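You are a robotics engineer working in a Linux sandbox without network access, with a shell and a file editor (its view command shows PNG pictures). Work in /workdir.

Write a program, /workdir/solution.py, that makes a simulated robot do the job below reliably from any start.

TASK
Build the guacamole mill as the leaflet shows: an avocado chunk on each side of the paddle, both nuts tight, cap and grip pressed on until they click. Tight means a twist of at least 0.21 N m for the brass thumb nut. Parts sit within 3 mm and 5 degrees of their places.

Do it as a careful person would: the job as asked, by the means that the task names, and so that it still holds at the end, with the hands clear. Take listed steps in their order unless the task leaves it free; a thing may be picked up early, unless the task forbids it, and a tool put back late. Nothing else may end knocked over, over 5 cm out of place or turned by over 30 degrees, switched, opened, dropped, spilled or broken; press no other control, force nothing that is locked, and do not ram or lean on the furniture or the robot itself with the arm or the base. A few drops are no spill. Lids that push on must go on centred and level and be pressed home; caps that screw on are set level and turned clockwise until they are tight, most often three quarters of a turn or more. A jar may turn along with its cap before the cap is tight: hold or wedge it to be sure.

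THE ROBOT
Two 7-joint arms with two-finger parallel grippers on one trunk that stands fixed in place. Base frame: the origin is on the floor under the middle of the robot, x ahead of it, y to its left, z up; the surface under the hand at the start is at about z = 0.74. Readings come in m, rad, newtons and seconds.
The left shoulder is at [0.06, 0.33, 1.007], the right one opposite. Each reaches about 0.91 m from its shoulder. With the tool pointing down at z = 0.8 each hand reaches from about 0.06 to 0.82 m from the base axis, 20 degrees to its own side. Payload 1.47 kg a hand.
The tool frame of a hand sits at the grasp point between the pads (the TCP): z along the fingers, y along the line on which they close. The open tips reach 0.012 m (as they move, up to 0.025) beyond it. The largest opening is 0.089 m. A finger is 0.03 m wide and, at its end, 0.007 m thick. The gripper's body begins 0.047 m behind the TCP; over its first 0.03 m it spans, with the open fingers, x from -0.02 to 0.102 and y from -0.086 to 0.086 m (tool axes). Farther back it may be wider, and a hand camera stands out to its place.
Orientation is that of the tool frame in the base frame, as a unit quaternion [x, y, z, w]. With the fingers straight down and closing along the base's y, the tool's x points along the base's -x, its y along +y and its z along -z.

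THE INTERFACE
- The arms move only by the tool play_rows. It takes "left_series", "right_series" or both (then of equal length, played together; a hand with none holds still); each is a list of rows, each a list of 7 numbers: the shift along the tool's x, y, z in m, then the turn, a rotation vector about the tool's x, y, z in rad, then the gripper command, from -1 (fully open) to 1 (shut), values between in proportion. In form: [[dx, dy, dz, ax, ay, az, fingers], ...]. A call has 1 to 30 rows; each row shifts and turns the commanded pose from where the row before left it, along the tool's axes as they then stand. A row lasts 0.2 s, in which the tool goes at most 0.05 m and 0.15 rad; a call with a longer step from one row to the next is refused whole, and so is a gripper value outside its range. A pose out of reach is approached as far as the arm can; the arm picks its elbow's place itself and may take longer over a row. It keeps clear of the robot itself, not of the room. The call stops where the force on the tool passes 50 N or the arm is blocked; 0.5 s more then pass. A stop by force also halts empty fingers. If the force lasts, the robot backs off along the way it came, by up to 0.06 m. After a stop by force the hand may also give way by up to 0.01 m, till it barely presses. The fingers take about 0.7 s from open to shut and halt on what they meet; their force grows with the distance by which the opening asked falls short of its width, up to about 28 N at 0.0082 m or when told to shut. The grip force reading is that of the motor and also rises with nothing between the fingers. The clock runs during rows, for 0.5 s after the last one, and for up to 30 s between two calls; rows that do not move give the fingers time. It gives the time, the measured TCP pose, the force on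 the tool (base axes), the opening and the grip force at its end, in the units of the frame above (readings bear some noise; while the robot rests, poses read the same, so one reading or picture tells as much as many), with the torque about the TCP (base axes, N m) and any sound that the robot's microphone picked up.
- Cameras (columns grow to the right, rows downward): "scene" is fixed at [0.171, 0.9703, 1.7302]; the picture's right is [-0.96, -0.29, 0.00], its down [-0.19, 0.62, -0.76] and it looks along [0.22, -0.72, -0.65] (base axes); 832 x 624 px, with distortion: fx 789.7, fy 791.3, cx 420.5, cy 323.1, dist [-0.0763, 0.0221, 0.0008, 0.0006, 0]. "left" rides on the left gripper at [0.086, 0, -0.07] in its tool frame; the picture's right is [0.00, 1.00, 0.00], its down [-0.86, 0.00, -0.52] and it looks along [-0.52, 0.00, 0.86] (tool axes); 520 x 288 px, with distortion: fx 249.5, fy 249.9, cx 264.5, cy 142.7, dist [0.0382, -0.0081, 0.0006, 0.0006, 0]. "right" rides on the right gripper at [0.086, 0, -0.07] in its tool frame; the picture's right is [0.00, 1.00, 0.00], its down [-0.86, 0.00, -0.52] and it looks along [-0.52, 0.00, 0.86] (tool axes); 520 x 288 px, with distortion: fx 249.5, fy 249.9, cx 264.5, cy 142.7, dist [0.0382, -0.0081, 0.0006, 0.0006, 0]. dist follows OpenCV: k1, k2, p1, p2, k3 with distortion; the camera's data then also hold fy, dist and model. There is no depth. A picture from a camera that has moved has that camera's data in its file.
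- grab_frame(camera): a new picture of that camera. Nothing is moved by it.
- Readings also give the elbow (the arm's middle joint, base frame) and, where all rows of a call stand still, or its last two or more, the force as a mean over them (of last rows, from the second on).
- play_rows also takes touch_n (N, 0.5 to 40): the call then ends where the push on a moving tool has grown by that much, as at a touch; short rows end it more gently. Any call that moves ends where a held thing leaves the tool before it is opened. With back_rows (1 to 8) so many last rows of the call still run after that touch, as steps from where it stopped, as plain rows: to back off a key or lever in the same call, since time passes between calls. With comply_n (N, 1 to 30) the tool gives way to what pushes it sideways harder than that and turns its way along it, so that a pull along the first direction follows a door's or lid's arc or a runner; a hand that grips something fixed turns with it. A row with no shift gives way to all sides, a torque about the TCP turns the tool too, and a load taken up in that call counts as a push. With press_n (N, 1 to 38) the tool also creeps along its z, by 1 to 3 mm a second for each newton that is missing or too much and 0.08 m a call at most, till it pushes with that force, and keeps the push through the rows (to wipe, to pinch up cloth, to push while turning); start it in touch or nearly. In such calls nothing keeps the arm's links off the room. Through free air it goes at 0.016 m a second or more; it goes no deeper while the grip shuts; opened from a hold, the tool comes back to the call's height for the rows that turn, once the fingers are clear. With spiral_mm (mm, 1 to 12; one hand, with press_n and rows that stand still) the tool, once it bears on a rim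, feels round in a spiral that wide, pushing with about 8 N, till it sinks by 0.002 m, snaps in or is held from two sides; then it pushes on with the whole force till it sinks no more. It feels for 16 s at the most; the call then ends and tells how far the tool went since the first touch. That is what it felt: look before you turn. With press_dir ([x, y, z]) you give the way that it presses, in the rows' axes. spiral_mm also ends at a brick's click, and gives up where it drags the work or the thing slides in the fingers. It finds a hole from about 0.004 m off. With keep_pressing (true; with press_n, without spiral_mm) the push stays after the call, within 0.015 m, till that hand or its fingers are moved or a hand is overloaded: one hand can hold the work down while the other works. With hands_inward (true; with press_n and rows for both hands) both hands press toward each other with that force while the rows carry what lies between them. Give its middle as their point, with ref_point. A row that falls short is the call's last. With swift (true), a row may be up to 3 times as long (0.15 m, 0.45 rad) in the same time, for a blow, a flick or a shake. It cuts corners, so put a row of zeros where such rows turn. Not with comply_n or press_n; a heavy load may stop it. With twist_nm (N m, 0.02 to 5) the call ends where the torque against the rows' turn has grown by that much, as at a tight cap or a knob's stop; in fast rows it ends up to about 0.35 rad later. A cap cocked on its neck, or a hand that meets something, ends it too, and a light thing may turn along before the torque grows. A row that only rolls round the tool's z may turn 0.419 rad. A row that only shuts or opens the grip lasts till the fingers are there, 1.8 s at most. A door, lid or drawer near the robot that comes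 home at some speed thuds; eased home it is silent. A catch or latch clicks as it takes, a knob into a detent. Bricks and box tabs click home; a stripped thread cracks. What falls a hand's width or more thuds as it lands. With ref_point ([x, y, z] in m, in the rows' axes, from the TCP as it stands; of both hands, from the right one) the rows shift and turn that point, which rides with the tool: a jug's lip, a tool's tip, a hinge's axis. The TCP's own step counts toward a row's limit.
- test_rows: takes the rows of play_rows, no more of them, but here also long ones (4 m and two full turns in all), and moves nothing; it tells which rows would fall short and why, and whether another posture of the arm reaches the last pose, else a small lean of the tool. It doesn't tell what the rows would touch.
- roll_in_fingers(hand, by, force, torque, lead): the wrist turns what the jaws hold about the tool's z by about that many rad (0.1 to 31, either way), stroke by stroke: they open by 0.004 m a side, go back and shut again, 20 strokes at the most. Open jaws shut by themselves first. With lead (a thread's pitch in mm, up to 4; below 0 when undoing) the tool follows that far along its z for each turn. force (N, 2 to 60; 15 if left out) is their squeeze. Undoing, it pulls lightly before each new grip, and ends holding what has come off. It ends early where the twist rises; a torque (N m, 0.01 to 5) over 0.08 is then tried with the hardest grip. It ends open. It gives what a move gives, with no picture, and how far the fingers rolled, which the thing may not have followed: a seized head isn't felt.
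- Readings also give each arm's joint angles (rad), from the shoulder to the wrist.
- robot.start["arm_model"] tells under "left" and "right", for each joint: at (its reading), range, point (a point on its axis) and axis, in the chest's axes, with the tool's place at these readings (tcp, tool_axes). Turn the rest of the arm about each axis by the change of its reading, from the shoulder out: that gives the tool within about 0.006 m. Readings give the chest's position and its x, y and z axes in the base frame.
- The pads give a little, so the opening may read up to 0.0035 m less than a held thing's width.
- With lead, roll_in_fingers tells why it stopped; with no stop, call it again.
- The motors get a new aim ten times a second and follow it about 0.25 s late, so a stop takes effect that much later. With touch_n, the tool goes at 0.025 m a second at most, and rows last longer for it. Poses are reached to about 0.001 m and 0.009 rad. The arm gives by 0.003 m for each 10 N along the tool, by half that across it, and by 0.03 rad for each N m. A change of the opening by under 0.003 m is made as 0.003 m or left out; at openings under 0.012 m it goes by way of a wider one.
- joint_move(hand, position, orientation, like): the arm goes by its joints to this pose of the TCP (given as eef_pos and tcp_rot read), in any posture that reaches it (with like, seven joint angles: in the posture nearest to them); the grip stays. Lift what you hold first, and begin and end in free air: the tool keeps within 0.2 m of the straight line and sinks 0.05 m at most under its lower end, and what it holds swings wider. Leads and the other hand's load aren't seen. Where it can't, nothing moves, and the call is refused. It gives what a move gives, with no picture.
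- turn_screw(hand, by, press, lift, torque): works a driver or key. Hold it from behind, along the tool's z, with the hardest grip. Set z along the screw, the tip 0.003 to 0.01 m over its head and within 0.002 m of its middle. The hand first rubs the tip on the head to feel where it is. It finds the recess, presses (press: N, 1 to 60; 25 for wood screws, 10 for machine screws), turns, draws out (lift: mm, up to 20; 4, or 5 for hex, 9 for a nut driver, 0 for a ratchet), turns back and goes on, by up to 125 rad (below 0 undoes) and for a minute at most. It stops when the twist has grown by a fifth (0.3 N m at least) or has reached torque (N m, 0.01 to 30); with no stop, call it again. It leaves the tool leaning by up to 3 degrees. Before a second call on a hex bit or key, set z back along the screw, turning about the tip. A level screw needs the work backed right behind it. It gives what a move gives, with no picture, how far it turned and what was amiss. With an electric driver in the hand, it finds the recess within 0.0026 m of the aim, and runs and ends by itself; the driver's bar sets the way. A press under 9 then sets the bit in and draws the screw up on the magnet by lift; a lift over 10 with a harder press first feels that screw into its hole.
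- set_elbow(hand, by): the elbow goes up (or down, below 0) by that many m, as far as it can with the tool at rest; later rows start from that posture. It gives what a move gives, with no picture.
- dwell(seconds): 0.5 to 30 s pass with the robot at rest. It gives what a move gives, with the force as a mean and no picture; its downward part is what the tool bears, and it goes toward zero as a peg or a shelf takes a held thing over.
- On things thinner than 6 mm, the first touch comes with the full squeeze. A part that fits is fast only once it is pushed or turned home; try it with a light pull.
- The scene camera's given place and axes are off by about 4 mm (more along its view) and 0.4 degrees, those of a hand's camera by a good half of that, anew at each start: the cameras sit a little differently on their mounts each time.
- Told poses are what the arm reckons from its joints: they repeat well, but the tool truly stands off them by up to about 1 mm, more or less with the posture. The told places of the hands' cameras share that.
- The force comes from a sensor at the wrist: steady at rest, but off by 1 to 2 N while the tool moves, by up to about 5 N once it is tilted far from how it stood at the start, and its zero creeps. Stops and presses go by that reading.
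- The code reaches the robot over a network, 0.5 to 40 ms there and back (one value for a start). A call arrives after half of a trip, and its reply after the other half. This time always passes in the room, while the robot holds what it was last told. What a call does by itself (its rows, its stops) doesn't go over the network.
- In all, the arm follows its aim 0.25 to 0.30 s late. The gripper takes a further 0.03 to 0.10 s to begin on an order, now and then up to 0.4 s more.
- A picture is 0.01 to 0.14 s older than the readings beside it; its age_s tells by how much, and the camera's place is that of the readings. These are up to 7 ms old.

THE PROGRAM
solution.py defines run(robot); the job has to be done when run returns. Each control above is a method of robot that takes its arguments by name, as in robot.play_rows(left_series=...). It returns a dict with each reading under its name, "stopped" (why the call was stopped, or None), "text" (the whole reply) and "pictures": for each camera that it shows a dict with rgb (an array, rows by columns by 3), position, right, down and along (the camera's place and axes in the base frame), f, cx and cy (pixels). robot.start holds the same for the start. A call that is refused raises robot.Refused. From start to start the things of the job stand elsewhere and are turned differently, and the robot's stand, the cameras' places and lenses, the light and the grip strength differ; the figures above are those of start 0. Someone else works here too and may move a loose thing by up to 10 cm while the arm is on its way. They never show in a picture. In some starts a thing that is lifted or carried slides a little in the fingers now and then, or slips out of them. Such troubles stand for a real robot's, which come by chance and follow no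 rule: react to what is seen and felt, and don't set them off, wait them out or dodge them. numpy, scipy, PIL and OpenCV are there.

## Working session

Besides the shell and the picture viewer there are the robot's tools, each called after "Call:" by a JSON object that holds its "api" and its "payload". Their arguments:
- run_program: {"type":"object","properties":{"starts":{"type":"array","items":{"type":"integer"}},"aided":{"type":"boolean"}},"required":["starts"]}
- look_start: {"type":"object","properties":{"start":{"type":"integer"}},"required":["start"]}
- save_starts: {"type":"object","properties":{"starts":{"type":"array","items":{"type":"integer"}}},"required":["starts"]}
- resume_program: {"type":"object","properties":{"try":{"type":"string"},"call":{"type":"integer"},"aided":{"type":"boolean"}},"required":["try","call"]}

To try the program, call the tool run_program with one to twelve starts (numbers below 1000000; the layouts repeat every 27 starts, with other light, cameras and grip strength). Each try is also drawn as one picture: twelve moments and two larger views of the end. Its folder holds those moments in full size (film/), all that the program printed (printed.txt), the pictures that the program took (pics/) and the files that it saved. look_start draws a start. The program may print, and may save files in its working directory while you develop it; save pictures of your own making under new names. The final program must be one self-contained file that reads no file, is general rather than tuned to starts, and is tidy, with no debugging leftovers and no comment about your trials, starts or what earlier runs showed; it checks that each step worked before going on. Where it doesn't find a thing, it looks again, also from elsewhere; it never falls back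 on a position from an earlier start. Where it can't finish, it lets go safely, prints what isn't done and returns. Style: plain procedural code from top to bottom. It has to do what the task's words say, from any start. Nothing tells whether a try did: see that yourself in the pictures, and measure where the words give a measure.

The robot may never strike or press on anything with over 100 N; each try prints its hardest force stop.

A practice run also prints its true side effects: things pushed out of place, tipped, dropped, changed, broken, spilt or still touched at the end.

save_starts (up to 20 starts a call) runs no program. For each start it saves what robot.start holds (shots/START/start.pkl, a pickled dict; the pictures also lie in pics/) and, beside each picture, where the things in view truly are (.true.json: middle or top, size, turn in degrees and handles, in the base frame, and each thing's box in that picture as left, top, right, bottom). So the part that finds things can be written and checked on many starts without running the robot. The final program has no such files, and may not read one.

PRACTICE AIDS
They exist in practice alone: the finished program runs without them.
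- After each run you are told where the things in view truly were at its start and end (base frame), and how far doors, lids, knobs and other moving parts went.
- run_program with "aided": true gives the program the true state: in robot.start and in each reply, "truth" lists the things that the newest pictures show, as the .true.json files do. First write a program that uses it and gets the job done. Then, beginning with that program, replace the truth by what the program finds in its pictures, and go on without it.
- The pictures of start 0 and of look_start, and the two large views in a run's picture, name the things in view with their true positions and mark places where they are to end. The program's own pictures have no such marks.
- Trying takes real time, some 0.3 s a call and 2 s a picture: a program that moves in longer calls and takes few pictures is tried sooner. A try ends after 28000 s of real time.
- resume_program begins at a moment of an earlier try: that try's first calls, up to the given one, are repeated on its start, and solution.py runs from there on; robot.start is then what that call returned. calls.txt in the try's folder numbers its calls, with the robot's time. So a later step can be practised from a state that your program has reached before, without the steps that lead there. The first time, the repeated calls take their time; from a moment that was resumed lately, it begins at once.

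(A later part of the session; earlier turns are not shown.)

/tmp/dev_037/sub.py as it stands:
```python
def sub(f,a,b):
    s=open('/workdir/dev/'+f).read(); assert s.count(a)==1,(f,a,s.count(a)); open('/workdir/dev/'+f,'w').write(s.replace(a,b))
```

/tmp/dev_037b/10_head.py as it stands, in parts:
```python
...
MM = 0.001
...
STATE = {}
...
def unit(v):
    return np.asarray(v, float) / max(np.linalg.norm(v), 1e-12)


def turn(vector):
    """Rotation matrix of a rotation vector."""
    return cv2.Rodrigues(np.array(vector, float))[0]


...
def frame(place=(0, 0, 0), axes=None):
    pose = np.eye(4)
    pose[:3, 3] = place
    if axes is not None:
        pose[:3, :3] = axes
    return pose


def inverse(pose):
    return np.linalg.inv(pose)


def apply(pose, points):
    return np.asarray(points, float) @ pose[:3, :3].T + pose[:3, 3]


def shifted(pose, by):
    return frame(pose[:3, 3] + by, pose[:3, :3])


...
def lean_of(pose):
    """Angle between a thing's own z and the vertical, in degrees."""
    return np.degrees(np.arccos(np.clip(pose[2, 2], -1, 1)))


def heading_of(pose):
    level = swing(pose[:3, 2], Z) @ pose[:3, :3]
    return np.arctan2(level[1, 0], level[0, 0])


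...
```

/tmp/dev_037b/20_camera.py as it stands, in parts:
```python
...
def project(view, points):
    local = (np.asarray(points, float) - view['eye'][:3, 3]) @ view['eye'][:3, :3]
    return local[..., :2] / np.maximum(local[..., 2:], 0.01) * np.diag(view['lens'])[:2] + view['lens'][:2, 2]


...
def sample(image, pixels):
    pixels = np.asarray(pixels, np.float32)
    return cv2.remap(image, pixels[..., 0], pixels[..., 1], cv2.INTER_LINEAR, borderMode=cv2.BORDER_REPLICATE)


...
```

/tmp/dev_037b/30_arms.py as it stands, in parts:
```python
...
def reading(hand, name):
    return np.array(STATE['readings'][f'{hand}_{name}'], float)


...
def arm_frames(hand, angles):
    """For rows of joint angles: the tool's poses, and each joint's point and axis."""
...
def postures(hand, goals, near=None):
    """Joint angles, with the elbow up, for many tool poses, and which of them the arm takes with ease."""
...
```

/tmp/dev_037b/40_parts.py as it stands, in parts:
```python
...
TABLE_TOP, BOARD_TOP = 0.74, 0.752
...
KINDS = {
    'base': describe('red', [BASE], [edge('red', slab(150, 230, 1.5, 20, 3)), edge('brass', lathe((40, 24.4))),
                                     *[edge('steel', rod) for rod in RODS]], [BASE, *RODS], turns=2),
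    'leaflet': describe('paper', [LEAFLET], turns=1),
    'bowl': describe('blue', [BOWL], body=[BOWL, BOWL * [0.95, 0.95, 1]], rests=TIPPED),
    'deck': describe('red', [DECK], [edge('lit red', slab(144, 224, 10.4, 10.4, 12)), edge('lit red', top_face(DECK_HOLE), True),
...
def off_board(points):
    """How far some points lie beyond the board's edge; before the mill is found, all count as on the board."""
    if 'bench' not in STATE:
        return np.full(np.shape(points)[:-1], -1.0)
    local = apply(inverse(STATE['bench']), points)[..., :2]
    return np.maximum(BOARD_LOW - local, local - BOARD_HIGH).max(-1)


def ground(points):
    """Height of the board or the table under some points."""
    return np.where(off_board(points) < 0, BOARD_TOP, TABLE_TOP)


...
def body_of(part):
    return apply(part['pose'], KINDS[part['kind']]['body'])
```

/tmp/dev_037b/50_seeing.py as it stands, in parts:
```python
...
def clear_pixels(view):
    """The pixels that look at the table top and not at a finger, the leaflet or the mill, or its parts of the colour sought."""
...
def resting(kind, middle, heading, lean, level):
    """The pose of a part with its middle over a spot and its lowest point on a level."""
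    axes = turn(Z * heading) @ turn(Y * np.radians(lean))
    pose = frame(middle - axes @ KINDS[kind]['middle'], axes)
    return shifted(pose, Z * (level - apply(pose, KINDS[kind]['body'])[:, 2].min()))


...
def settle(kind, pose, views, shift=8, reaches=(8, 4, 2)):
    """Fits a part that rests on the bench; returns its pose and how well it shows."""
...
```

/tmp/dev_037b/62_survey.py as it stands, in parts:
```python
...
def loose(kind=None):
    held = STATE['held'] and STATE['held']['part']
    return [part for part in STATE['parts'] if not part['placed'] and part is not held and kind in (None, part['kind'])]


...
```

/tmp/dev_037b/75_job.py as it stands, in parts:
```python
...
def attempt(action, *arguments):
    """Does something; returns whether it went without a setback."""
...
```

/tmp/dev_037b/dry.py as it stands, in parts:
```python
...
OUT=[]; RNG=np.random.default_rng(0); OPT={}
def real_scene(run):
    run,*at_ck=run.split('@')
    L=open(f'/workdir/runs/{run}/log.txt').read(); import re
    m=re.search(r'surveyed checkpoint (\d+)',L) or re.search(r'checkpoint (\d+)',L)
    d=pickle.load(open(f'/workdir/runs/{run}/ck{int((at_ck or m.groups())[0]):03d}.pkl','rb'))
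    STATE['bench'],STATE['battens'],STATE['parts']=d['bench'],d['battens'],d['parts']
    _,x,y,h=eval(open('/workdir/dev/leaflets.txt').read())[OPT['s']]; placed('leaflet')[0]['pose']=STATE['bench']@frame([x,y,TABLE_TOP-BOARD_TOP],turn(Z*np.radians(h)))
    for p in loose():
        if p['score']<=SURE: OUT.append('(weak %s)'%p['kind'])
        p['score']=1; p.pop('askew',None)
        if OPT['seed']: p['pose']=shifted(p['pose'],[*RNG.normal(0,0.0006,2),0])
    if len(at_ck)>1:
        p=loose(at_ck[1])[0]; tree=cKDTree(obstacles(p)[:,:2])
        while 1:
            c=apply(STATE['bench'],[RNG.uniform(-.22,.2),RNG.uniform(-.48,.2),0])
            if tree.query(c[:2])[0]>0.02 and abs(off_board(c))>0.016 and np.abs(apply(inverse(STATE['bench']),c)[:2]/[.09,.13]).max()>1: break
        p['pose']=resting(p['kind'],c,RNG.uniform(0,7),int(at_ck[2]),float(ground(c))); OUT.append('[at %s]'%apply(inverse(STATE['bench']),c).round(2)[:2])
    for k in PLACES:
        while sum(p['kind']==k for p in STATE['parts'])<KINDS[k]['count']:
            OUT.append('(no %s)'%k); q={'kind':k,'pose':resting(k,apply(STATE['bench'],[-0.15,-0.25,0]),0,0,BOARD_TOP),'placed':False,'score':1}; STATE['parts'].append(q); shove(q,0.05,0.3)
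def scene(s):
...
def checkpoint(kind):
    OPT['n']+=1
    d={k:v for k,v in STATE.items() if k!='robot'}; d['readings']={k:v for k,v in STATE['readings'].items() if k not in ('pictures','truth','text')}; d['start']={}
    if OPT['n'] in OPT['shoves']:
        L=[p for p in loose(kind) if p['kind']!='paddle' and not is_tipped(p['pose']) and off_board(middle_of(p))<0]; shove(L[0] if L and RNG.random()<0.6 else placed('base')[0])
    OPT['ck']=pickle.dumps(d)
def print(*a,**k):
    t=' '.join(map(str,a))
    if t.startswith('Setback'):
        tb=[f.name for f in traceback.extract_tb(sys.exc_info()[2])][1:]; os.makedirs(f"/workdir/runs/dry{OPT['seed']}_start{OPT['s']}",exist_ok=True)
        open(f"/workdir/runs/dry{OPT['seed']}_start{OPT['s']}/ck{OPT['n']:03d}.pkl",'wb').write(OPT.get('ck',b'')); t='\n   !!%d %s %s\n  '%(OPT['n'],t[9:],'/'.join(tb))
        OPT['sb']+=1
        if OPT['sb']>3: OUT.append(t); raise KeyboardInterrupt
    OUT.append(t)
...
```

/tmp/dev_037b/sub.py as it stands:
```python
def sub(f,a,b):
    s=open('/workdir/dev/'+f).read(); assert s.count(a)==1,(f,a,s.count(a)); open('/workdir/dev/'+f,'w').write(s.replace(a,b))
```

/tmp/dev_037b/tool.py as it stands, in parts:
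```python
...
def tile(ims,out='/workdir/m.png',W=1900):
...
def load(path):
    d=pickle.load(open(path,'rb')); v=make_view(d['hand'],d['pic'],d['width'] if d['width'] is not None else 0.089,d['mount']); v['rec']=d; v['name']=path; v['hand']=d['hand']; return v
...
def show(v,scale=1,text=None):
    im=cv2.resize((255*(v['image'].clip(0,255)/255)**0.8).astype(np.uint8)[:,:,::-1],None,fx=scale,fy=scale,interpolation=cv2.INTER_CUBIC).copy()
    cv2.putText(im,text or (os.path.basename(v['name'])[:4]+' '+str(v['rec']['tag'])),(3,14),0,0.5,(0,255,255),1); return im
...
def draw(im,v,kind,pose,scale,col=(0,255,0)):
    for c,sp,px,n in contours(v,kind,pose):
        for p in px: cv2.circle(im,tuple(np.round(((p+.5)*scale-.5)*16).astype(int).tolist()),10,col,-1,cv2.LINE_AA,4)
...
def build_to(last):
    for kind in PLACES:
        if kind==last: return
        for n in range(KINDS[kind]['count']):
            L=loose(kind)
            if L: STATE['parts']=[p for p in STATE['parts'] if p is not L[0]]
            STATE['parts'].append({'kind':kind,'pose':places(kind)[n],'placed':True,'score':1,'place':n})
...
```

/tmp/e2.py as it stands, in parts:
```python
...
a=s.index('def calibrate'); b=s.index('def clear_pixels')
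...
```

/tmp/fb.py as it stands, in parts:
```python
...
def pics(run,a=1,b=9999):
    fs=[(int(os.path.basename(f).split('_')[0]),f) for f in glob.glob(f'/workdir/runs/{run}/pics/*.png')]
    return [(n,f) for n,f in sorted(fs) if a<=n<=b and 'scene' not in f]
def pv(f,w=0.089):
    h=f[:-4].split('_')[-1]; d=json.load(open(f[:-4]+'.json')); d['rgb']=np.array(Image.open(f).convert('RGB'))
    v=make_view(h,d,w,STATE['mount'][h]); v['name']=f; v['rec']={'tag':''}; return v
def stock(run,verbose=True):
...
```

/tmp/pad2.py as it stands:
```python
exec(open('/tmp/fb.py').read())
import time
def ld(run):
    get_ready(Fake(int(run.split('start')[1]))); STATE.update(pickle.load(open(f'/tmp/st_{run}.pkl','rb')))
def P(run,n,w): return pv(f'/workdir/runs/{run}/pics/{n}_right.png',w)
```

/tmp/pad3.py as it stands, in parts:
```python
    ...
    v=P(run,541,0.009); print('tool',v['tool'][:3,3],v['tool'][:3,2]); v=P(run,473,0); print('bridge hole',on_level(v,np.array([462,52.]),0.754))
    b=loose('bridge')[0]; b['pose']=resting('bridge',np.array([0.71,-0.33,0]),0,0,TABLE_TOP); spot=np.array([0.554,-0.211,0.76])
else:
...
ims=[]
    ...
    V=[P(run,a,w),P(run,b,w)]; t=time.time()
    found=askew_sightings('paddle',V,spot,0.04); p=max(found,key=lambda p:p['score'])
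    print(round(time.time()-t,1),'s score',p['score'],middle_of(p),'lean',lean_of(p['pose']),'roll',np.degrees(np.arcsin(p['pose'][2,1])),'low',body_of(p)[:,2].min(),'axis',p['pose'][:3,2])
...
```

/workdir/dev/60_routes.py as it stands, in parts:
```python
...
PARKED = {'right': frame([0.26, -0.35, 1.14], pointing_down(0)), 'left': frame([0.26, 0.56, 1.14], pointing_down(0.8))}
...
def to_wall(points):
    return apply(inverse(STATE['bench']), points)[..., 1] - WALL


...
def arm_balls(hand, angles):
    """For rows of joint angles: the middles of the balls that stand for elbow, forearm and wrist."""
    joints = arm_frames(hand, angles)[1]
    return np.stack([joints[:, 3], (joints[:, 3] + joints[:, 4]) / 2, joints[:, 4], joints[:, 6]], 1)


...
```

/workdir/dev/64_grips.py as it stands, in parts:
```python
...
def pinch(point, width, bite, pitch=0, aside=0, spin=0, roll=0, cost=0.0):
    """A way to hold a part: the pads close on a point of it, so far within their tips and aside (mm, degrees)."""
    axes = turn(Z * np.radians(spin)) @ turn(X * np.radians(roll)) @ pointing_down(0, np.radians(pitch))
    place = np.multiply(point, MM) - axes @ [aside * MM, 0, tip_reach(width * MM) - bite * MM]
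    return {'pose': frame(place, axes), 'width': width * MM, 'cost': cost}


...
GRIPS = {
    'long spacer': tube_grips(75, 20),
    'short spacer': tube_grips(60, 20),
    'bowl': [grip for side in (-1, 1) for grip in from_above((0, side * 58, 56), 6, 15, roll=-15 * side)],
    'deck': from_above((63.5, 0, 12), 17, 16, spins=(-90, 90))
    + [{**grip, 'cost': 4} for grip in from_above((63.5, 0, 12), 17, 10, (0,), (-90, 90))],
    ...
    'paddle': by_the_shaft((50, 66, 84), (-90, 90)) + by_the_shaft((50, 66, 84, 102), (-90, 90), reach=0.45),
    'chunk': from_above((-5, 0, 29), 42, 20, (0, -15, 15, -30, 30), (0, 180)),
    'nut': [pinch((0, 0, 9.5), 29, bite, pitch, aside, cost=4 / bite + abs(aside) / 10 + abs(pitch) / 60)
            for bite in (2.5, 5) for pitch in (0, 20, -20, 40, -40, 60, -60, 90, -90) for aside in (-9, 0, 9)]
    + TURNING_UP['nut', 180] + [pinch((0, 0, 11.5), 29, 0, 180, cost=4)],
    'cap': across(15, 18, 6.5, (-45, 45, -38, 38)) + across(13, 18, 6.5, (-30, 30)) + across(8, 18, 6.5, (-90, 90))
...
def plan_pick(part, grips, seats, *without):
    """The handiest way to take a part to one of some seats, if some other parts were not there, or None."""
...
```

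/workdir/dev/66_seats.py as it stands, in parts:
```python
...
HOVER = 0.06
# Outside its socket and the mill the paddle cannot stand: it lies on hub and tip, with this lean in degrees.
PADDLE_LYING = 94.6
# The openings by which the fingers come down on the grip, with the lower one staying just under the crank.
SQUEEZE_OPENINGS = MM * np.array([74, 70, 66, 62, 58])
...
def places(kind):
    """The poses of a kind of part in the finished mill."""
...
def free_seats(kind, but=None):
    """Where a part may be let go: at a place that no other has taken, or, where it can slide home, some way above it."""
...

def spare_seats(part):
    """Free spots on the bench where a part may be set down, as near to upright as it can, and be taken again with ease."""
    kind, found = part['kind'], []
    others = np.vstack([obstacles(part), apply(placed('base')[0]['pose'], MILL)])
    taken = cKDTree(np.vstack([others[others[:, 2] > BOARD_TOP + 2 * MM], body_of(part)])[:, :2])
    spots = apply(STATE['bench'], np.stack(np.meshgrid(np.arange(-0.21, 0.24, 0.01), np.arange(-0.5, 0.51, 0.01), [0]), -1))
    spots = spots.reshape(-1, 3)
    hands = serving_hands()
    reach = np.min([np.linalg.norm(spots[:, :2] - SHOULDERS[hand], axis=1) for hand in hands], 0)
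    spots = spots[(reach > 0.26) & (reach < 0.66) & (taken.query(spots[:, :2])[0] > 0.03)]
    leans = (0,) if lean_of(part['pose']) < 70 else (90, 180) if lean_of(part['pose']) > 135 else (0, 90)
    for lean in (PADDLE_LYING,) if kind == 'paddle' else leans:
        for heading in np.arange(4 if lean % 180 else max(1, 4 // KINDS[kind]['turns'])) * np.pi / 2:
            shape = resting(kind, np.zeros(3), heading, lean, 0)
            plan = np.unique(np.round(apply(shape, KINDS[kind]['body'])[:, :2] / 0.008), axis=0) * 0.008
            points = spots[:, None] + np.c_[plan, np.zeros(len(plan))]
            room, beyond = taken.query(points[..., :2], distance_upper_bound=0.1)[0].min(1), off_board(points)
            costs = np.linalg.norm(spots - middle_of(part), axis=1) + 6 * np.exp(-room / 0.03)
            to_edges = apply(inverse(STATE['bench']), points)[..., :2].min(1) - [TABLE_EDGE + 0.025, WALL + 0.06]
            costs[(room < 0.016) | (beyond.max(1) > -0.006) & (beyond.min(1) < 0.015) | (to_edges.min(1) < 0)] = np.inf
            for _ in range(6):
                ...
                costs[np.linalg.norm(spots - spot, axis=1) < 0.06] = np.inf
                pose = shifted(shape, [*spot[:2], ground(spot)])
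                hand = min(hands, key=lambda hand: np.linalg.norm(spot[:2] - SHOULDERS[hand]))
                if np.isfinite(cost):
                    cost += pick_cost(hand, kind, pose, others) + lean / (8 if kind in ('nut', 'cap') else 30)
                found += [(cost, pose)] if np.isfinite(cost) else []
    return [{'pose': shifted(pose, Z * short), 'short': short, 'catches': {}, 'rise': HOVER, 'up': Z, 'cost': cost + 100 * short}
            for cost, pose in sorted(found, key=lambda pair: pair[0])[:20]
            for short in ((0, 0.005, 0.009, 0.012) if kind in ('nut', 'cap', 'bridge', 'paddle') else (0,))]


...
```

View /workdir/m.png

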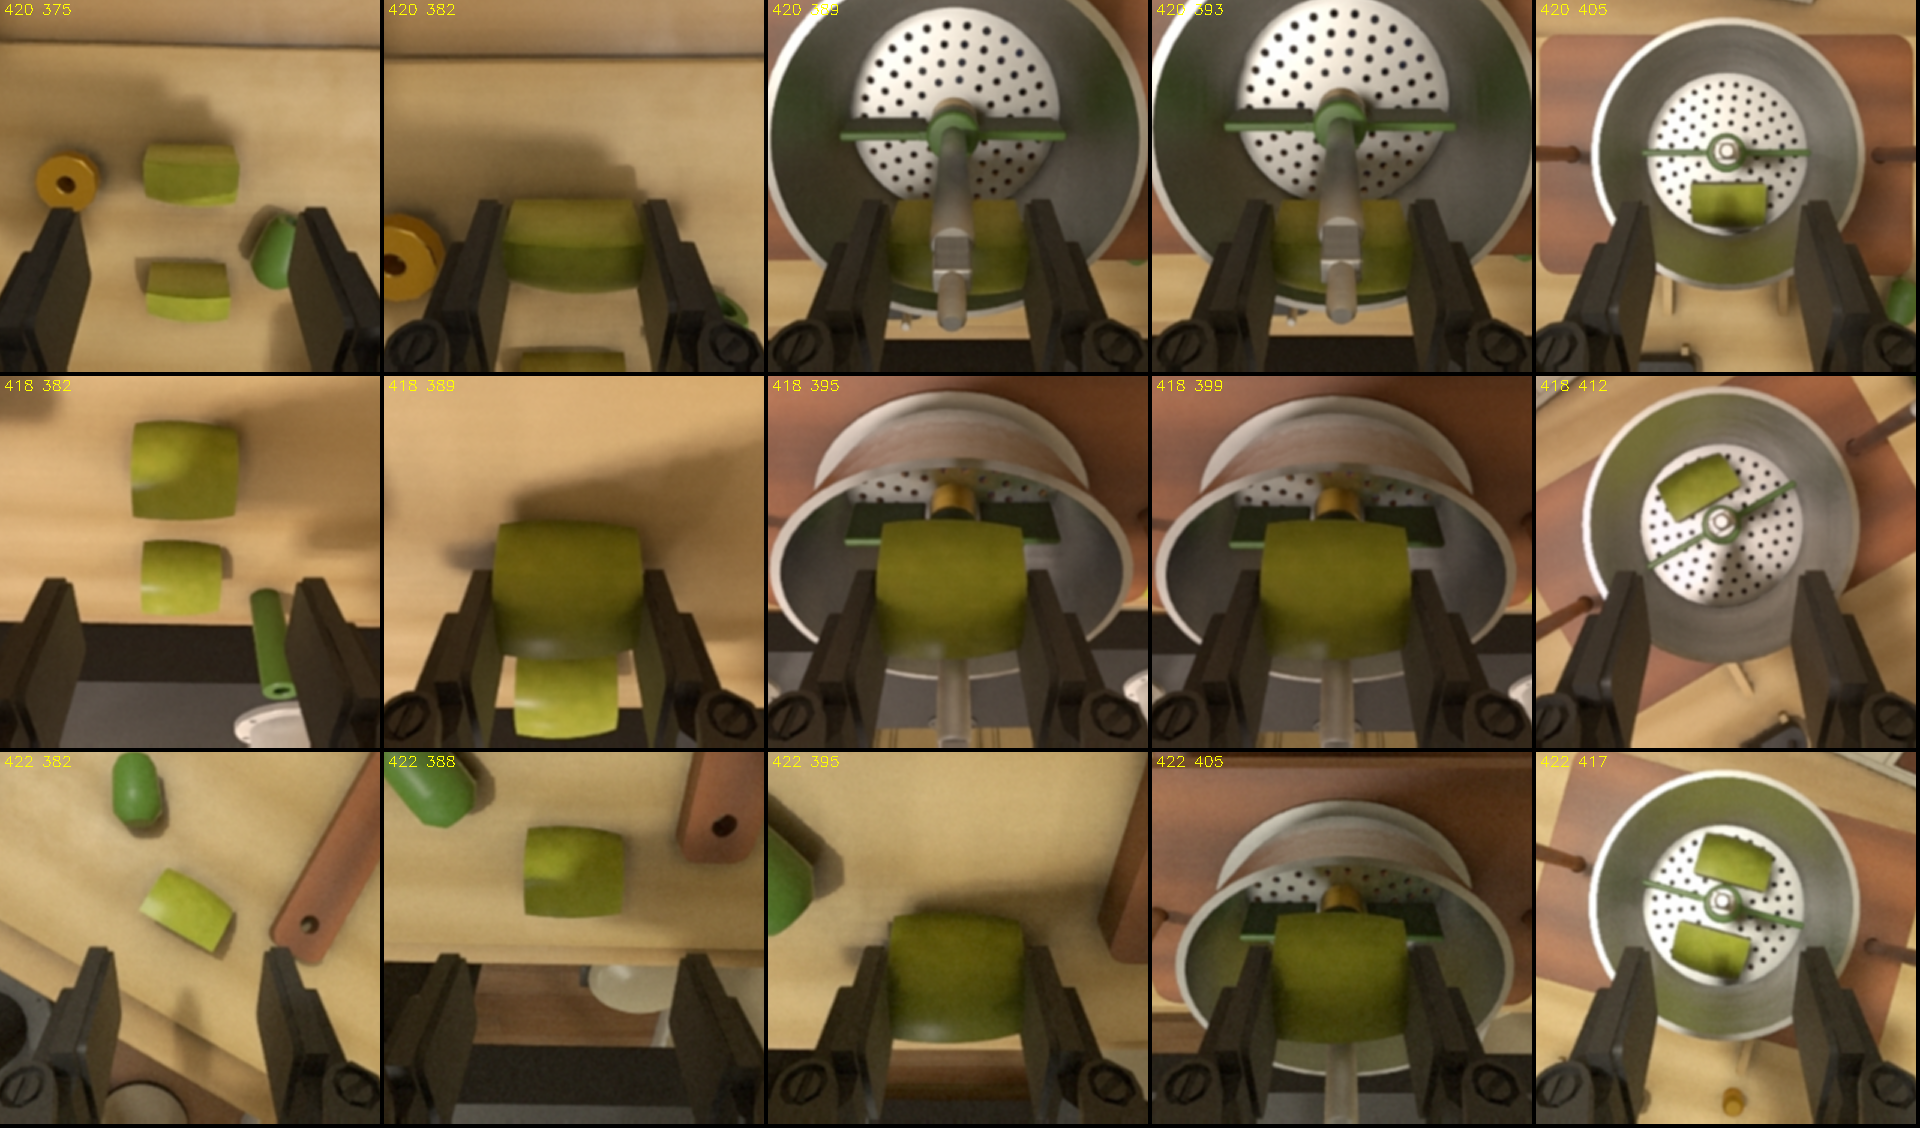

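```bash
cd /workdir; sed -i 's/V,spot,0.04)/V,spot,0.08)/; s/\[0.71,-0.33,0\]/[0.691,-0.3985,0]/' /tmp/pad3.py
cat > /tmp/pad4.py <<'E'
exec(open('/tmp/pad2.py').read())
run='037_start426'; ld(run); pose=resting('bridge',np.array([0.691,-0.3985,0]),0,0,TABLE_TOP); ims=[]
for n,f in pics(run,60,545):
    v=pv(f); pts=apply(pose,KINDS['bridge']['body'])[::5]
    c=sample(clear_pixels(v),project(v,pts)[None]).mean()
    if c>0.45:
        p,s=settle('bridge',pose,[v],3,(5,3,2)); print(n,round(c,2),round(unit(v['eye'][:3,3]-pts[0])[2],2),round(s,2),p[:3,3]); im=show(v,0.9); draw(im,v,'bridge',p,0.9); ims.append(im)
tile(ims,out='/tmp/t_b.png')
E
(OMP_NUM_THREADS=1 python3 /tmp/pad3.py 037_start419 > /tmp/o1 2>&1 &  OMP_NUM_THREADS=1 python3 /tmp/pad3.py 037_start426 > /tmp/o2 2>&1 & OMP_NUM_THREADS=1 python3 /tmp/pad4.py > /tmp/o3 2>&1; wait); cat /tmp/o1 /tmp/o2 /tmp/o3; python3 -c "
exec(open('/workdir/dev/tool.py').read()); tile([cv2.imread('/tmp/t_037_start419.png'),cv2.imread('/tmp/t_037_start426.png'),cv2.imread('/tmp/t_b.png')])"
```

```text
3.8 s score 0.7444465621343417 [ 0.5604 -0.3076  0.763 ] lean 96.08966462645165 roll -10.966637816207124 low 0.7479778658593471 axis [ 0.9521 -0.2868 -0.1061]
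direct None 0.8
aside (np.float64(17.95735723964084), 0.032, array([-0.1109, -0.0005, -0.9938]), 20) 3.3
  seat 5.862073533936736 [0.3452 0.2253 0.7654] [-0.     -0.9968 -0.0802] 0
  then direct (np.float64(9.4685311575058), 0.032, array([ 0.    ,  0.7615, -0.6481]), array([0.    , 0.6481, 0.7615]))
3.1 s score 0.7519771776464048 [ 0.5602 -0.3073  0.7625] lean 96.20910577834718 roll -10.845911365543593 low 0.7473439039088046 axis [ 0.9519 -0.2867 -0.1082]
direct None 0.1
aside (np.float64(17.932589789932237), 0.032, array([-0.1123,  0.002 , -0.9937]), 20) 2.3
  seat 5.861695206966813 [0.3452 0.2253 0.7654] [-0.     -0.9968 -0.0802] 0
  then direct (np.float64(9.4685311575058), 0.032, array([ 0.    ,  0.7615, -0.6481]), array([0.    , 0.6481, 0.7615]))
tool [ 0.7026 -0.424   0.8772] [-0.0081 -0.8213 -0.5705]
bridge hole [ 0.691  -0.3065  0.754 ]
5.9 s score 0.6971456370346353 [ 0.5138 -0.1765  0.7628] lean 93.95832237152871 roll 8.523135586735428 low 0.750871247568577 axis [ 0.7249 -0.6854 -0.069 ]
direct (np.float64(9.831299428300301), 0.032, array([-0.5534,  0.5126, -0.6566])) 1.7
aside (np.float64(15.63304700358444), 0.032, array([-0.463 ,  0.4255, -0.7776]), 20) 6.6
  seat 6.185610643606025 [0.3437 0.3853 0.7704] [-0.     -0.9968 -0.0802] 0.005
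  then direct (np.float64(9.579208631142142), 0.032, array([ 0.    ,  0.7615, -0.6481]), array([0.    , 0.6481, 0.7615]))
2.9 s score 0.703424330013107 [ 0.5191 -0.1769  0.7627] lean 93.77535369566365 roll 10.79491281226962 low 0.7507802202328014 axis [ 0.7118 -0.6993 -0.0658]
direct (np.float64(9.855176518895899), 0.032, array([-0.5222,  0.5416, -0.6587])) 1.0
aside (np.float64(15.659789959901712), 0.032, array([-0.4302,  0.4557, -0.7793]), 20) 4.8
  seat 6.187528305543416 [0.3437 0.3853 0.7704] [-0.     -0.9968 -0.0802] 0.005
  then direct (np.float64(9.579208631142142), 0.032, array([ 0.    ,  0.7615, -0.6481]), array([0.    , 0.6481, 0.7615]))
82 0.49 0.75 0.0 [ 0.691  -0.3985  0.74  ]
86 0.8 0.63 -0.0 [ 0.691  -0.3985  0.74  ]
100 0.76 0.49 0.0 [ 0.691  -0.3985  0.74  ]
122 0.9 0.66 0.0 [ 0.691  -0.3985  0.74  ]
182 0.61 0.89 -0.18 [ 0.691  -0.3985  0.74  ]
541 0.53 0.94 0.18 [ 0.693  -0.3992  0.74  ]
```

View /workdir/m.png

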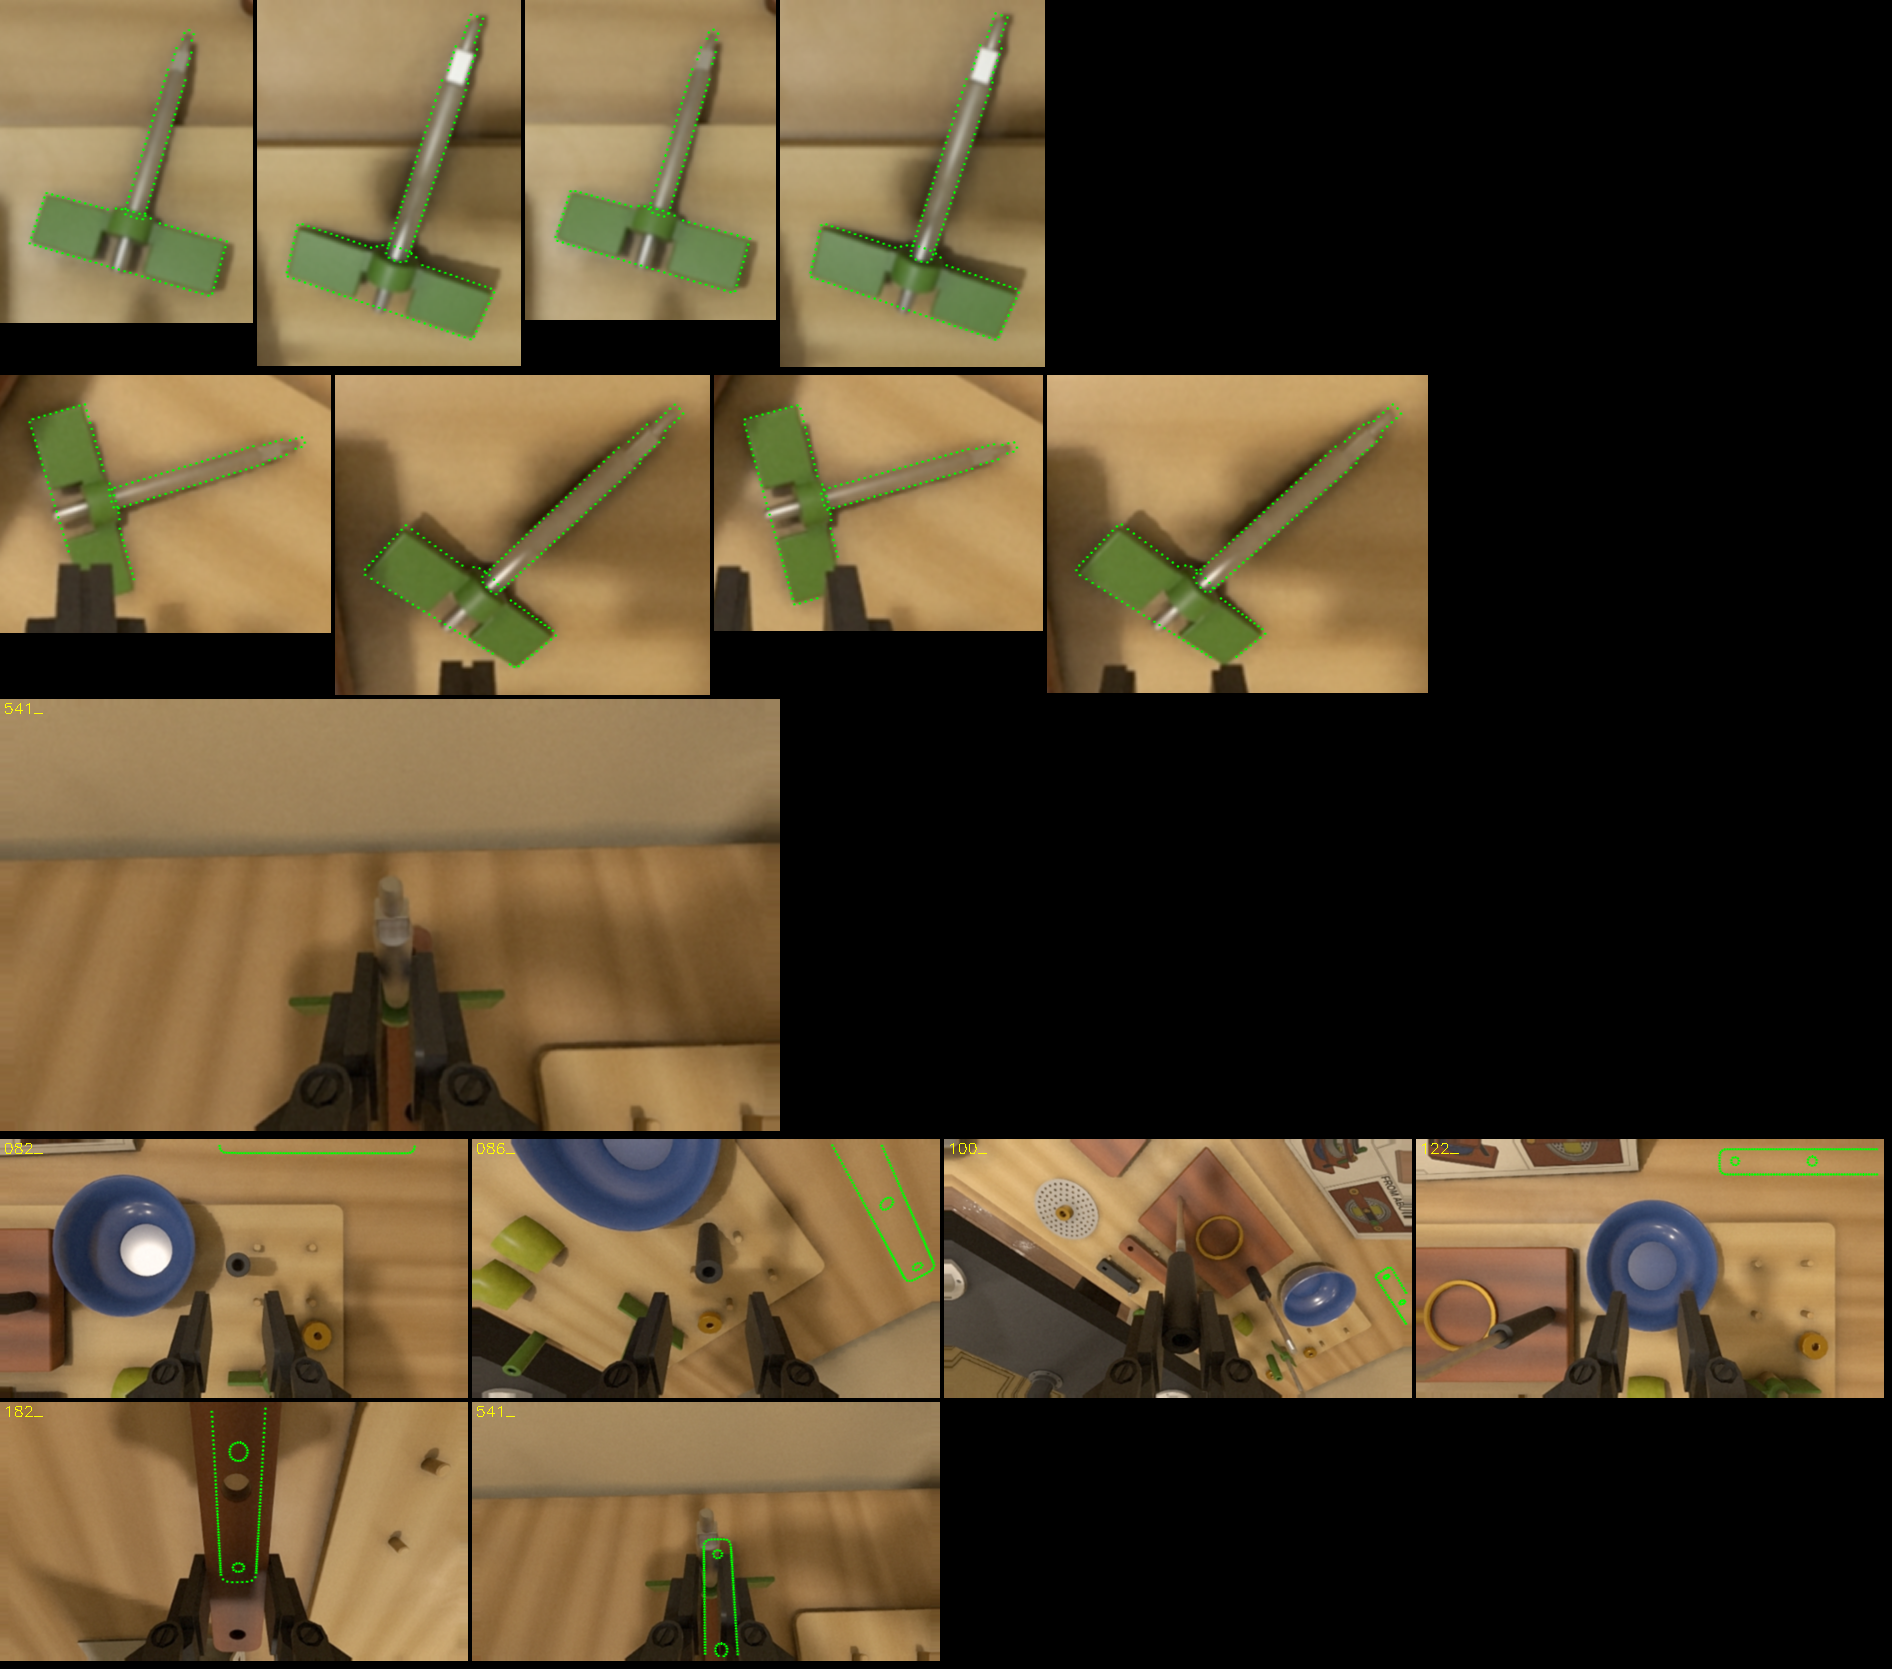

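```bash
cd /workdir; python3 - <<'E'
exec(open('/workdir/dev/sub.py').read())
sub('66_seats.py',"""    taken = cKDTree(np.vstack([others[others[:, 2] > BOARD_TOP + 2 * MM], body_of(part)])[:, :2])
""","""    taken = cKDTree(np.vstack([others[others[:, 2] > BOARD_TOP + 2 * MM], *map(body_of, loose())])[:, :2])
""")
E
cat > /tmp/t420.py <<'E'
exec(open('/tmp/fb.py').read())
run='037_start420'; stock(run,False); build_to('chunk')
loose('bridge')[0]['pose']=resting('bridge',np.array([0.647,-0.25,0]),0,0,TABLE_TOP); loose('cap')[0]['pose']=resting('cap',np.array([0.696,-0.279,0]),0,0,TABLE_TOP)
c=min(loose('chunk'),key=lambda p:p['pose'][0,3]); c.update(pose=places('chunk')[1],placed=True,place=1)
print('bench',STATE['bench'][:3,3],np.degrees(heading_of(STATE['bench'])))
def go(hand,g,**k): print('   go',g[:3,3],to_wall(arm_balls(hand,postures(hand,[g],reading(hand,'joint angles'))[0]))[0,0])
def swing_to(hand,g,a): print('   swing',g[:3,3],a,to_wall(arm_balls(hand,a[None]))[0,0]); STATE['readings']['right_joint angles']=a
STATE['aim']['left']=PARKED['left']
plan=plan_pick(loose('chunk')[0],GRIPS['chunk'],free_seats('chunk')); print(plan['cost'])
for q in ([0.527,-0.543,0.126,3.002,-0.84,0.344,1.405],[0.663,-0.777,0.084,2.923,-0.51,0.639,1.096],[0.717,-0.784,0.03,2.909,-0.557,0.675,1.127]):
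  for goal in (shifted(plan['stand']@plan['grip']['pose'],Z*HOVER),PARKED['right']):
    STATE['readings']['right_joint angles']=q; STATE['readings']['right_width']=0.0455; STATE['aim']['right']=arm_frames('right',np.array([q]))[0][0]
    print('from',STATE['aim']['right'][:3,3],'to',goal[:3,3]); attempt(travel,'right',goal)
E
cat > /tmp/bases.py <<'E'
import json,glob
for s in range(27):
    for f in glob.glob(f'/workdir/shots/{s}/pics/*.true.json'):
        t=[t for t in json.load(open(f))['things'] if t['name']=='mill base']
        if t: print(s,t[0]['centre'][:2],end='; '); break
E
python3 /tmp/bases.py; echo; (OMP_NUM_THREADS=1 python3 /tmp/t420.py > /tmp/o1 2>&1 & OMP_NUM_THREADS=1 timeout 170 python3 dev/dry.py 032_start312 > /tmp/o2 2>&1 & sleep 1; wait %1); cat /tmp/o1; grep -h "===== \(paddle\|crank\|chunk\|bridge\)" runs/033_start338/log.txt runs/032_start291/log.txt runs/032_start312/log.txt | awk '{print $3,$5}' | tr '\n' ';'
```

```text
0 [0.613, -0.152]; 1 [0.564, -0.042]; 2 [0.515, 0.0]; 3 [0.565, -0.05]; 4 [0.465, 0.0]; 5 [0.465, -0.05]; 6 [0.459, -0.153]; 7 [0.615, -0.05]; 8 [0.565, -0.05]; 9 [0.563, -0.063]; 10 [0.613, -0.1]; 11 [0.508, -0.06]; 12 [0.565, -0.098]; 13 [0.515, 0.0]; 14 [0.515, -0.1]; 15 [0.465, 0.05]; 16 [0.565, -0.05]; 17 [0.615, -0.05]; 18 [0.655, -0.1]; 19 [0.565, -0.1]; 20 [0.515, -0.1]; 21 [0.515, 0.0]; 22 [0.565, -0.15]; 23 [0.563, -0.141]; 24 [0.51, -0.059]; 25 [0.615, -0.05]; 26 [0.615, -0.05]; 
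bench [0.466  0.0493 0.7519] -0.014688593722587408
6.520934838642427
from [ 0.3332 -0.1511  0.8627] to [ 0.368  -0.1509  0.8492]
   swing [ 0.368  -0.1509  0.8492] [ 0.4806 -0.066   0.      2.4578  0.1084  0.9245 -2.745 ] 0.21113078515554617
from [ 0.3332 -0.1511  0.8627] to [ 0.26 -0.35  1.14]
   swing [ 0.3968 -0.2396  0.9415] [ 0.3701 -0.6264  0.0945  2.807  -0.63    0.7071  1.0286] 0.1535853597257008
   swing [ 0.3877 -0.3181  1.0122] [ 0.2133 -0.7098  0.063   2.6119 -0.42    1.0702  0.6523] 0.16699677653388695
   swing [ 0.334  -0.3557  1.0758] [ 0.0564 -0.7932  0.0315  2.4169 -0.21    1.4333  0.2759] 0.18770939281941418
   swing [ 0.26 -0.35  1.14] [-0.1004 -0.8766  0.      2.2219  0.      1.7964 -0.1005] 0.21495611183432423
from [ 0.3342 -0.1496  0.9378] to [ 0.368  -0.1509  0.8492]
   swing [ 0.368  -0.1509  0.8492] [ 0.4806 -0.066   0.      2.4578  0.1084  0.9245 -2.745 ] 0.21113078515554617
from [ 0.3342 -0.1496  0.9378] to [ 0.26 -0.35  1.14]
   swing [ 0.3633 -0.248   1.0063] [ 0.4085 -0.8102  0.056   2.6893 -0.34    1.0248  0.6972] 0.12849215079166826
   swing [ 0.329  -0.3213  1.0722] [ 0.1541 -0.8434  0.028   2.4556 -0.17    1.4106  0.2984] 0.16897975162014744
   swing [ 0.26 -0.35  1.14] [-0.1004 -0.8766  0.      2.2219  0.      1.7964 -0.1005] 0.21495611183432423
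from [ 0.3345 -0.1498  0.9432] to [ 0.368  -0.1509  0.8492]
   swing [ 0.368  -0.1509  0.8492] [ 0.4806 -0.066   0.      2.4578  0.1084  0.9245 -2.745 ] 0.21113078515554617
from [ 0.3345 -0.1498  0.9432] to [ 0.26 -0.35  1.14]
   swing [ 0.3631 -0.2516  1.01  ] [ 0.4445 -0.8149  0.02    2.68   -0.3713  1.0488  0.7178] 0.12050853118349569
   swing [ 0.3276 -0.3247  1.0739] [ 0.1721 -0.8457  0.01    2.4509 -0.1857  1.4226  0.3087] 0.164684048820956
   swing [ 0.26 -0.35  1.14] [-0.1004 -0.8766  0.      2.2219  0.      1.7964 -0.1005] 0.21495611183432423
paddle 256;paddle 289;chunk 293;chunk 329;chunk 333;chunk 364;bridge 442;bridge 474;crank 620;crank 653;crank 752;paddle 254;paddle 287;chunk 291;chunk 326;chunk 330;chunk 361;bridge 431;bridge 463;crank 538;crank 567;crank 654;paddle 314;paddle 346;chunk 350;chunk 378;chunk 382;chunk 413;bridge 484;bridge 519;crank 599;crank 629;crank 801;crank 816;crank 1103;crank 1178;crank 1231;crank 1284;crank 1337;crank 1390;
```

```bash
cd /workdir; python3 - <<'E'
exec(open('/workdir/dev/sub.py').read())
sub('dry.py',"""            if tree.query(c[:2])[0]>0.02 and abs(off_board(c))>0.016 and np.abs(apply(inverse(STATE['bench']),c)[:2]/[.09,.13]).max()>1: break
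        p['pose']=resting(p['kind'],c,RNG.uniform(0,7),int(at_ck[2]),float(ground(c))); OUT""","""            p['pose']=resting(p['kind'],c,RNG.uniform(0,7),int(at_ck[2]),float(ground(c)))
            if p['kind']=='paddle': p['pose']=p['pose']@frame(axes=turn(Z*0.19*RNG.choice([-1,1])))
            if tree.query(body_of(p)[:,:2])[0].min()>0.004 and abs(off_board(c))>0.016 and np.abs(apply(inverse(STATE['bench']),c)[:2]/[.09,.13]).max()>1: break
        OUT""")
sub('dry.py',"""    OPT['n']+=1
""","""    OPT['n']+=1
    if os.environ.get('STOP')==kind: raise KeyboardInterrupt
""")
E
export OMP_NUM_THREADS=1
(STOP=chunk nohup python3 dev/dry.py 033_start338@256@paddle@95:1 032_start291@254@paddle@95:2 032_start312@314@paddle@95:3 033_start338@256@paddle@95:4 032_start291@254@paddle@95:5 032_start312@314@paddle@95:6 033_start338@256@paddle@95:7 032_start291@254@paddle@95:8 > /tmp/d1 2>&1; nohup python3 dev/dry.py 031_start283 032_start291 > /tmp/d3 2>&1 ) &
(sleep 45; nohup python3 dev/dry.py 031_start272 031_start274 > /tmp/d2 2>&1 ) &
for f in runs/0[23]*_start*/log.txt; do awk -v r=${f:5:12} '/===== /{k=$3} /SETBACK.*(left the tool|has slipped)/{printf "%s:%s ", r,k} ' $f; done; echo; grep -c "left the tool\|has slipped" runs/03[47]_start*/printed.txt | grep -v ":0"; cat runs/037_start425/printed.txt; grep -h "search round" runs/0[23]*_start*/log.txt | cut -c1-140
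```

```text
023_start68/:bridge 025_start84/:long 027_start108:deck 027_start108:paddle 030_start222:deck 030_start235:test 030_start240:test 031_start272:short 031_start277:hopper 031_start279:sieve 031_start283:nut 031_start285:deck 031_start285:bridge 031_start285:nut 031_start285:cap 031_start287:deck 031_start287:nut 031_start287:nut 032_start290:nut 032_start294:bridge 032_start300:nut 032_start302:sieve 032_start302:chunk 032_start302:nut 032_start305:chunk 032_start305:chunk 032_start305:chunk 032_start305:chunk 032_start312:grip 033_start324:short 033_start335:hopper 033_start338:nut 033_start346:chunk 
runs/034_start405/printed.txt:1
runs/034_start410/printed.txt:2
runs/034_start411/printed.txt:5
runs/034_start412/printed.txt:2
runs/037_start419/printed.txt:1
runs/037_start425/printed.txt:3
runs/037_start426/printed.txt:3
Setback: the left hand was stopped in row 4 (left hand): the held thing left the tool; the commanded pose is now the measured one.
Setback: the left hand was stopped in row 4 (left hand): the held thing left the tool; the commanded pose is now the measured one.
Setback: the left hand was stopped in row 2 (left hand): the held thing left the tool; the commanded pose is now the measured one.
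The mill is built.
 368.9 search round hopper [(0.65, array([0.4264, 0.3281, 0.8178]), 0, None)]
 438.0 search round sieve [(0.8, array([0.3903, 0.1432, 0.7534]), 0, None)]
1260.0 search round nut [(0.7, array([ 0.3597, -0.1723,  0.7588]), 180, None)]
 365.6 search round bridge [(0.88, array([0.346, 0.045, 0.768]), 0, None)]
 978.1 search round chunk [(0.71, array([ 0.3746, -0.1497,  0.7665]), 0, None)]
1195.9 search round bridge [(0.9, array([ 0.6479, -0.2601,  0.747 ]), 0, None)]
1275.9 search round nut [(0.88, array([ 0.3043, -0.2103,  0.759 ]), 0, None), (0.81, array([ 0.3792, -0.3882,  0.7525]), 51, None)]
1863.8 search round cap [(0.67, array([0.2967, 0.3032, 0.7609]), 90, None)]
 282.5 search round bridge [(0.91, array([ 0.5445, -0.3084,  0.7594]), 0, None)]
1197.1 search round nut [(0.85, array([ 0.4238, -0.3226,  0.7587]), 0, None)]
1229.9 search round nut [(0.84, array([ 0.4245, -0.3219,  0.7588]), 0, None)]
1002.3 search round nut [(0.83, array([ 0.327 , -0.5165,  0.7587]), 0, None), (0.7, array([ 0.284 , -0.3384,  0.7524]), 49, None)]
1666.9 search round cap [(0.67, array([ 0.6051, -0.1349,  0.8722]), 64, True)]
1822.7 search round cap [(0.65, array([ 0.6027, -0.1348,  0.8716]), 110, True)]
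1941.2 search round cap [(0.67, array([ 0.6049, -0.1347,  0.8726]), 61, True)]
2014.4 search round cap [(0.74, array([ 0.605 , -0.1345,  0.8718]), 63, True)]
2149.2 search round cap [(0.62, array([ 0.605 , -0.1345,  0.8722]), 48, True)]
2285.7 search round cap [(0.66, array([ 0.6042, -0.135 ,  0.8728]), 60, True)]
2390.5 search round cap [(0.72, array([ 0.6052, -0.1347,  0.8722]), 64, True)]
2462.0 search round cap [(0.74, array([ 0.6052, -0.1349,  0.8724]), 63, True)]
2599.4 search round cap [(0.69, array([ 0.6045, -0.1348,  0.8732]), 57, True)]
2671.0 search round cap [(0.73, array([ 0.6052, -0.1349,  0.8719]), 64, True)]
 855.8 search round bridge [(0.9, array([ 0.6959, -0.4116,  0.7468]), 0, None)]
1134.6 search round nut [(0.83, array([ 0.5203, -0.305 ,  0.7586]), 0, None)]
 497.4 search round sieve [(0.8, array([0.3169, 0.1545, 0.7534]), 0, None)]
1333.0 search round nut [(0.82, array([ 0.6371, -0.3867,  0.7468]), 180, None)]
1688.2 search round grip [(0.9, array([ 0.5551, -0.2691,  0.7646]), 90, None)]
2035.0 search round grip [(0.74, array([0.5123, 0.0113, 0.921 ]), 76, True)]
2160.7 search round grip [(0.73, array([ 0.4737, -0.0038,  0.9631]), 2, True)]
2277.0 search round grip [(0.44, array([ 0.4375, -0.4153,  0.7528]), 90, None)]
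2505.4 search round grip []
2592.4 search round grip []
2679.8 search round grip []
2768.6 search round grip []
 763.3 search round short spacer [(0.95, array([ 0.6332, -0.5007,  0.7817]), 0, None), (0.91, array([ 0.7673, -0.5887,  0.7496]), 90, None)]
 417.8 search round hopper [(0.52, array([0.4155, 0.26  , 0.818 ]), 0, None)]
1169.8 search round nut [(0.9, array([ 0.7055, -0.5411,  0.7467]), 0, None)]
```

```bash
cd /workdir; python3 - <<'E'
exec(open('/workdir/dev/sub.py').read())
sub('64_grips.py',"""(0, -15, 15, -30, 30), (0, 180)),
""","""(0, -15, 15, -30, 30), (0, 180))
    + [pinch((-2, 0, 12), 42, 2, pitch, aside, spin, cost=4 + abs(aside) / 10)
       for pitch in (*range(80, 290, 20), *range(-70, -30, 15), *range(40, 80, 15)) for aside in (-9, 0, 9) for spin in (0, 180)],
""")
sub('64_grips.py',"(*range(80, 290, 20), *range(-70, -30, 15), *range(40, 80, 15))","range(40, 330, 20)")
sub('66_seats.py',"""    leans = (0,) if lean_of(part['pose']) < 70 else (90, 180) if lean_of(part['pose']) > 135 else (0, 90)
    for lean in (PADDLE_LYING,) if kind == 'paddle' else leans:
""","""    for lean in spare_leans(kind, lean_of(part['pose'])):
""")
sub('66_seats.py',"""def spare_seats(part):""",'''def spare_leans(kind, lean):
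    """The leans in degrees with which a part may be set down, from the lean that it has.

    The paddle cannot stand on the bench, so it lies on hub and tip. A chunk that is let go tilted falls onto its flat."""
    if kind == 'paddle':
        return (94.6,)
    return (0,) if lean < 70 else (0, 38) if kind == 'chunk' else (0, 90) if lean < 135 else (90, 180)


def spare_seats(part):''')
sub('66_seats.py',"""# Outside its socket and the mill the paddle cannot stand: it lies on hub and tip, with this lean in degrees.
PADDLE_LYING = 94.6
""","")
sub('66_seats.py',"('nut', 'cap', 'bridge', 'paddle') else","('nut', 'cap', 'bridge', 'paddle', 'chunk') else")
E
sleep 60; cat /tmp/o2 /tmp/d1 /tmp/d2
```

```text
15:0 148s lon:r1.3@60 lon:r1.4@60 bow:r0.9 >bri:r2.4 >cap:l1.2 dec:l1.2 hop:l0.8 sie:r3.6 pad:r0.5 chu:r6.9@5 chu:r6.6@9 sho:r1.0@60 sho:r4.4@20 bri:r1.0 nut:r2.0 nut:r2.0 cra:r1.2 >gri:r7.9 gri:r4.4 cap:r2.4 The mill is built.
14:1 6s [at [-0.1  0.2]] pad:l12.7 GIVEN UP
21:2 5s [at [ 0.02 -0.19]] pad:r9.8 GIVEN UP
15:3 15s [at [ 0.14 -0.45]] (no nut) [shove nut [  94 -135]] >pad:r18.7@5 pad:l9.6 GIVEN UP
14:4 17s [at [-0.04 -0.15]] >pad:r17.9@5 pad:l9.5 GIVEN UP
21:5 21s [at [-0.02 -0.29]] >pad:r15.8@5 pad:l9.5 GIVEN UP
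15:6 5s [at [-0.02 -0.2 ]] (no nut) [shove nut [  -9 -121]] pad:r9.9 GIVEN UP
14:7 18s [at [-0.16 -0.35]] >pad:r16.9@5 pad:l9.5 GIVEN UP
21:8 6s [at [-0.04 -0.23]] pad:r13.5 GIVEN UP
```

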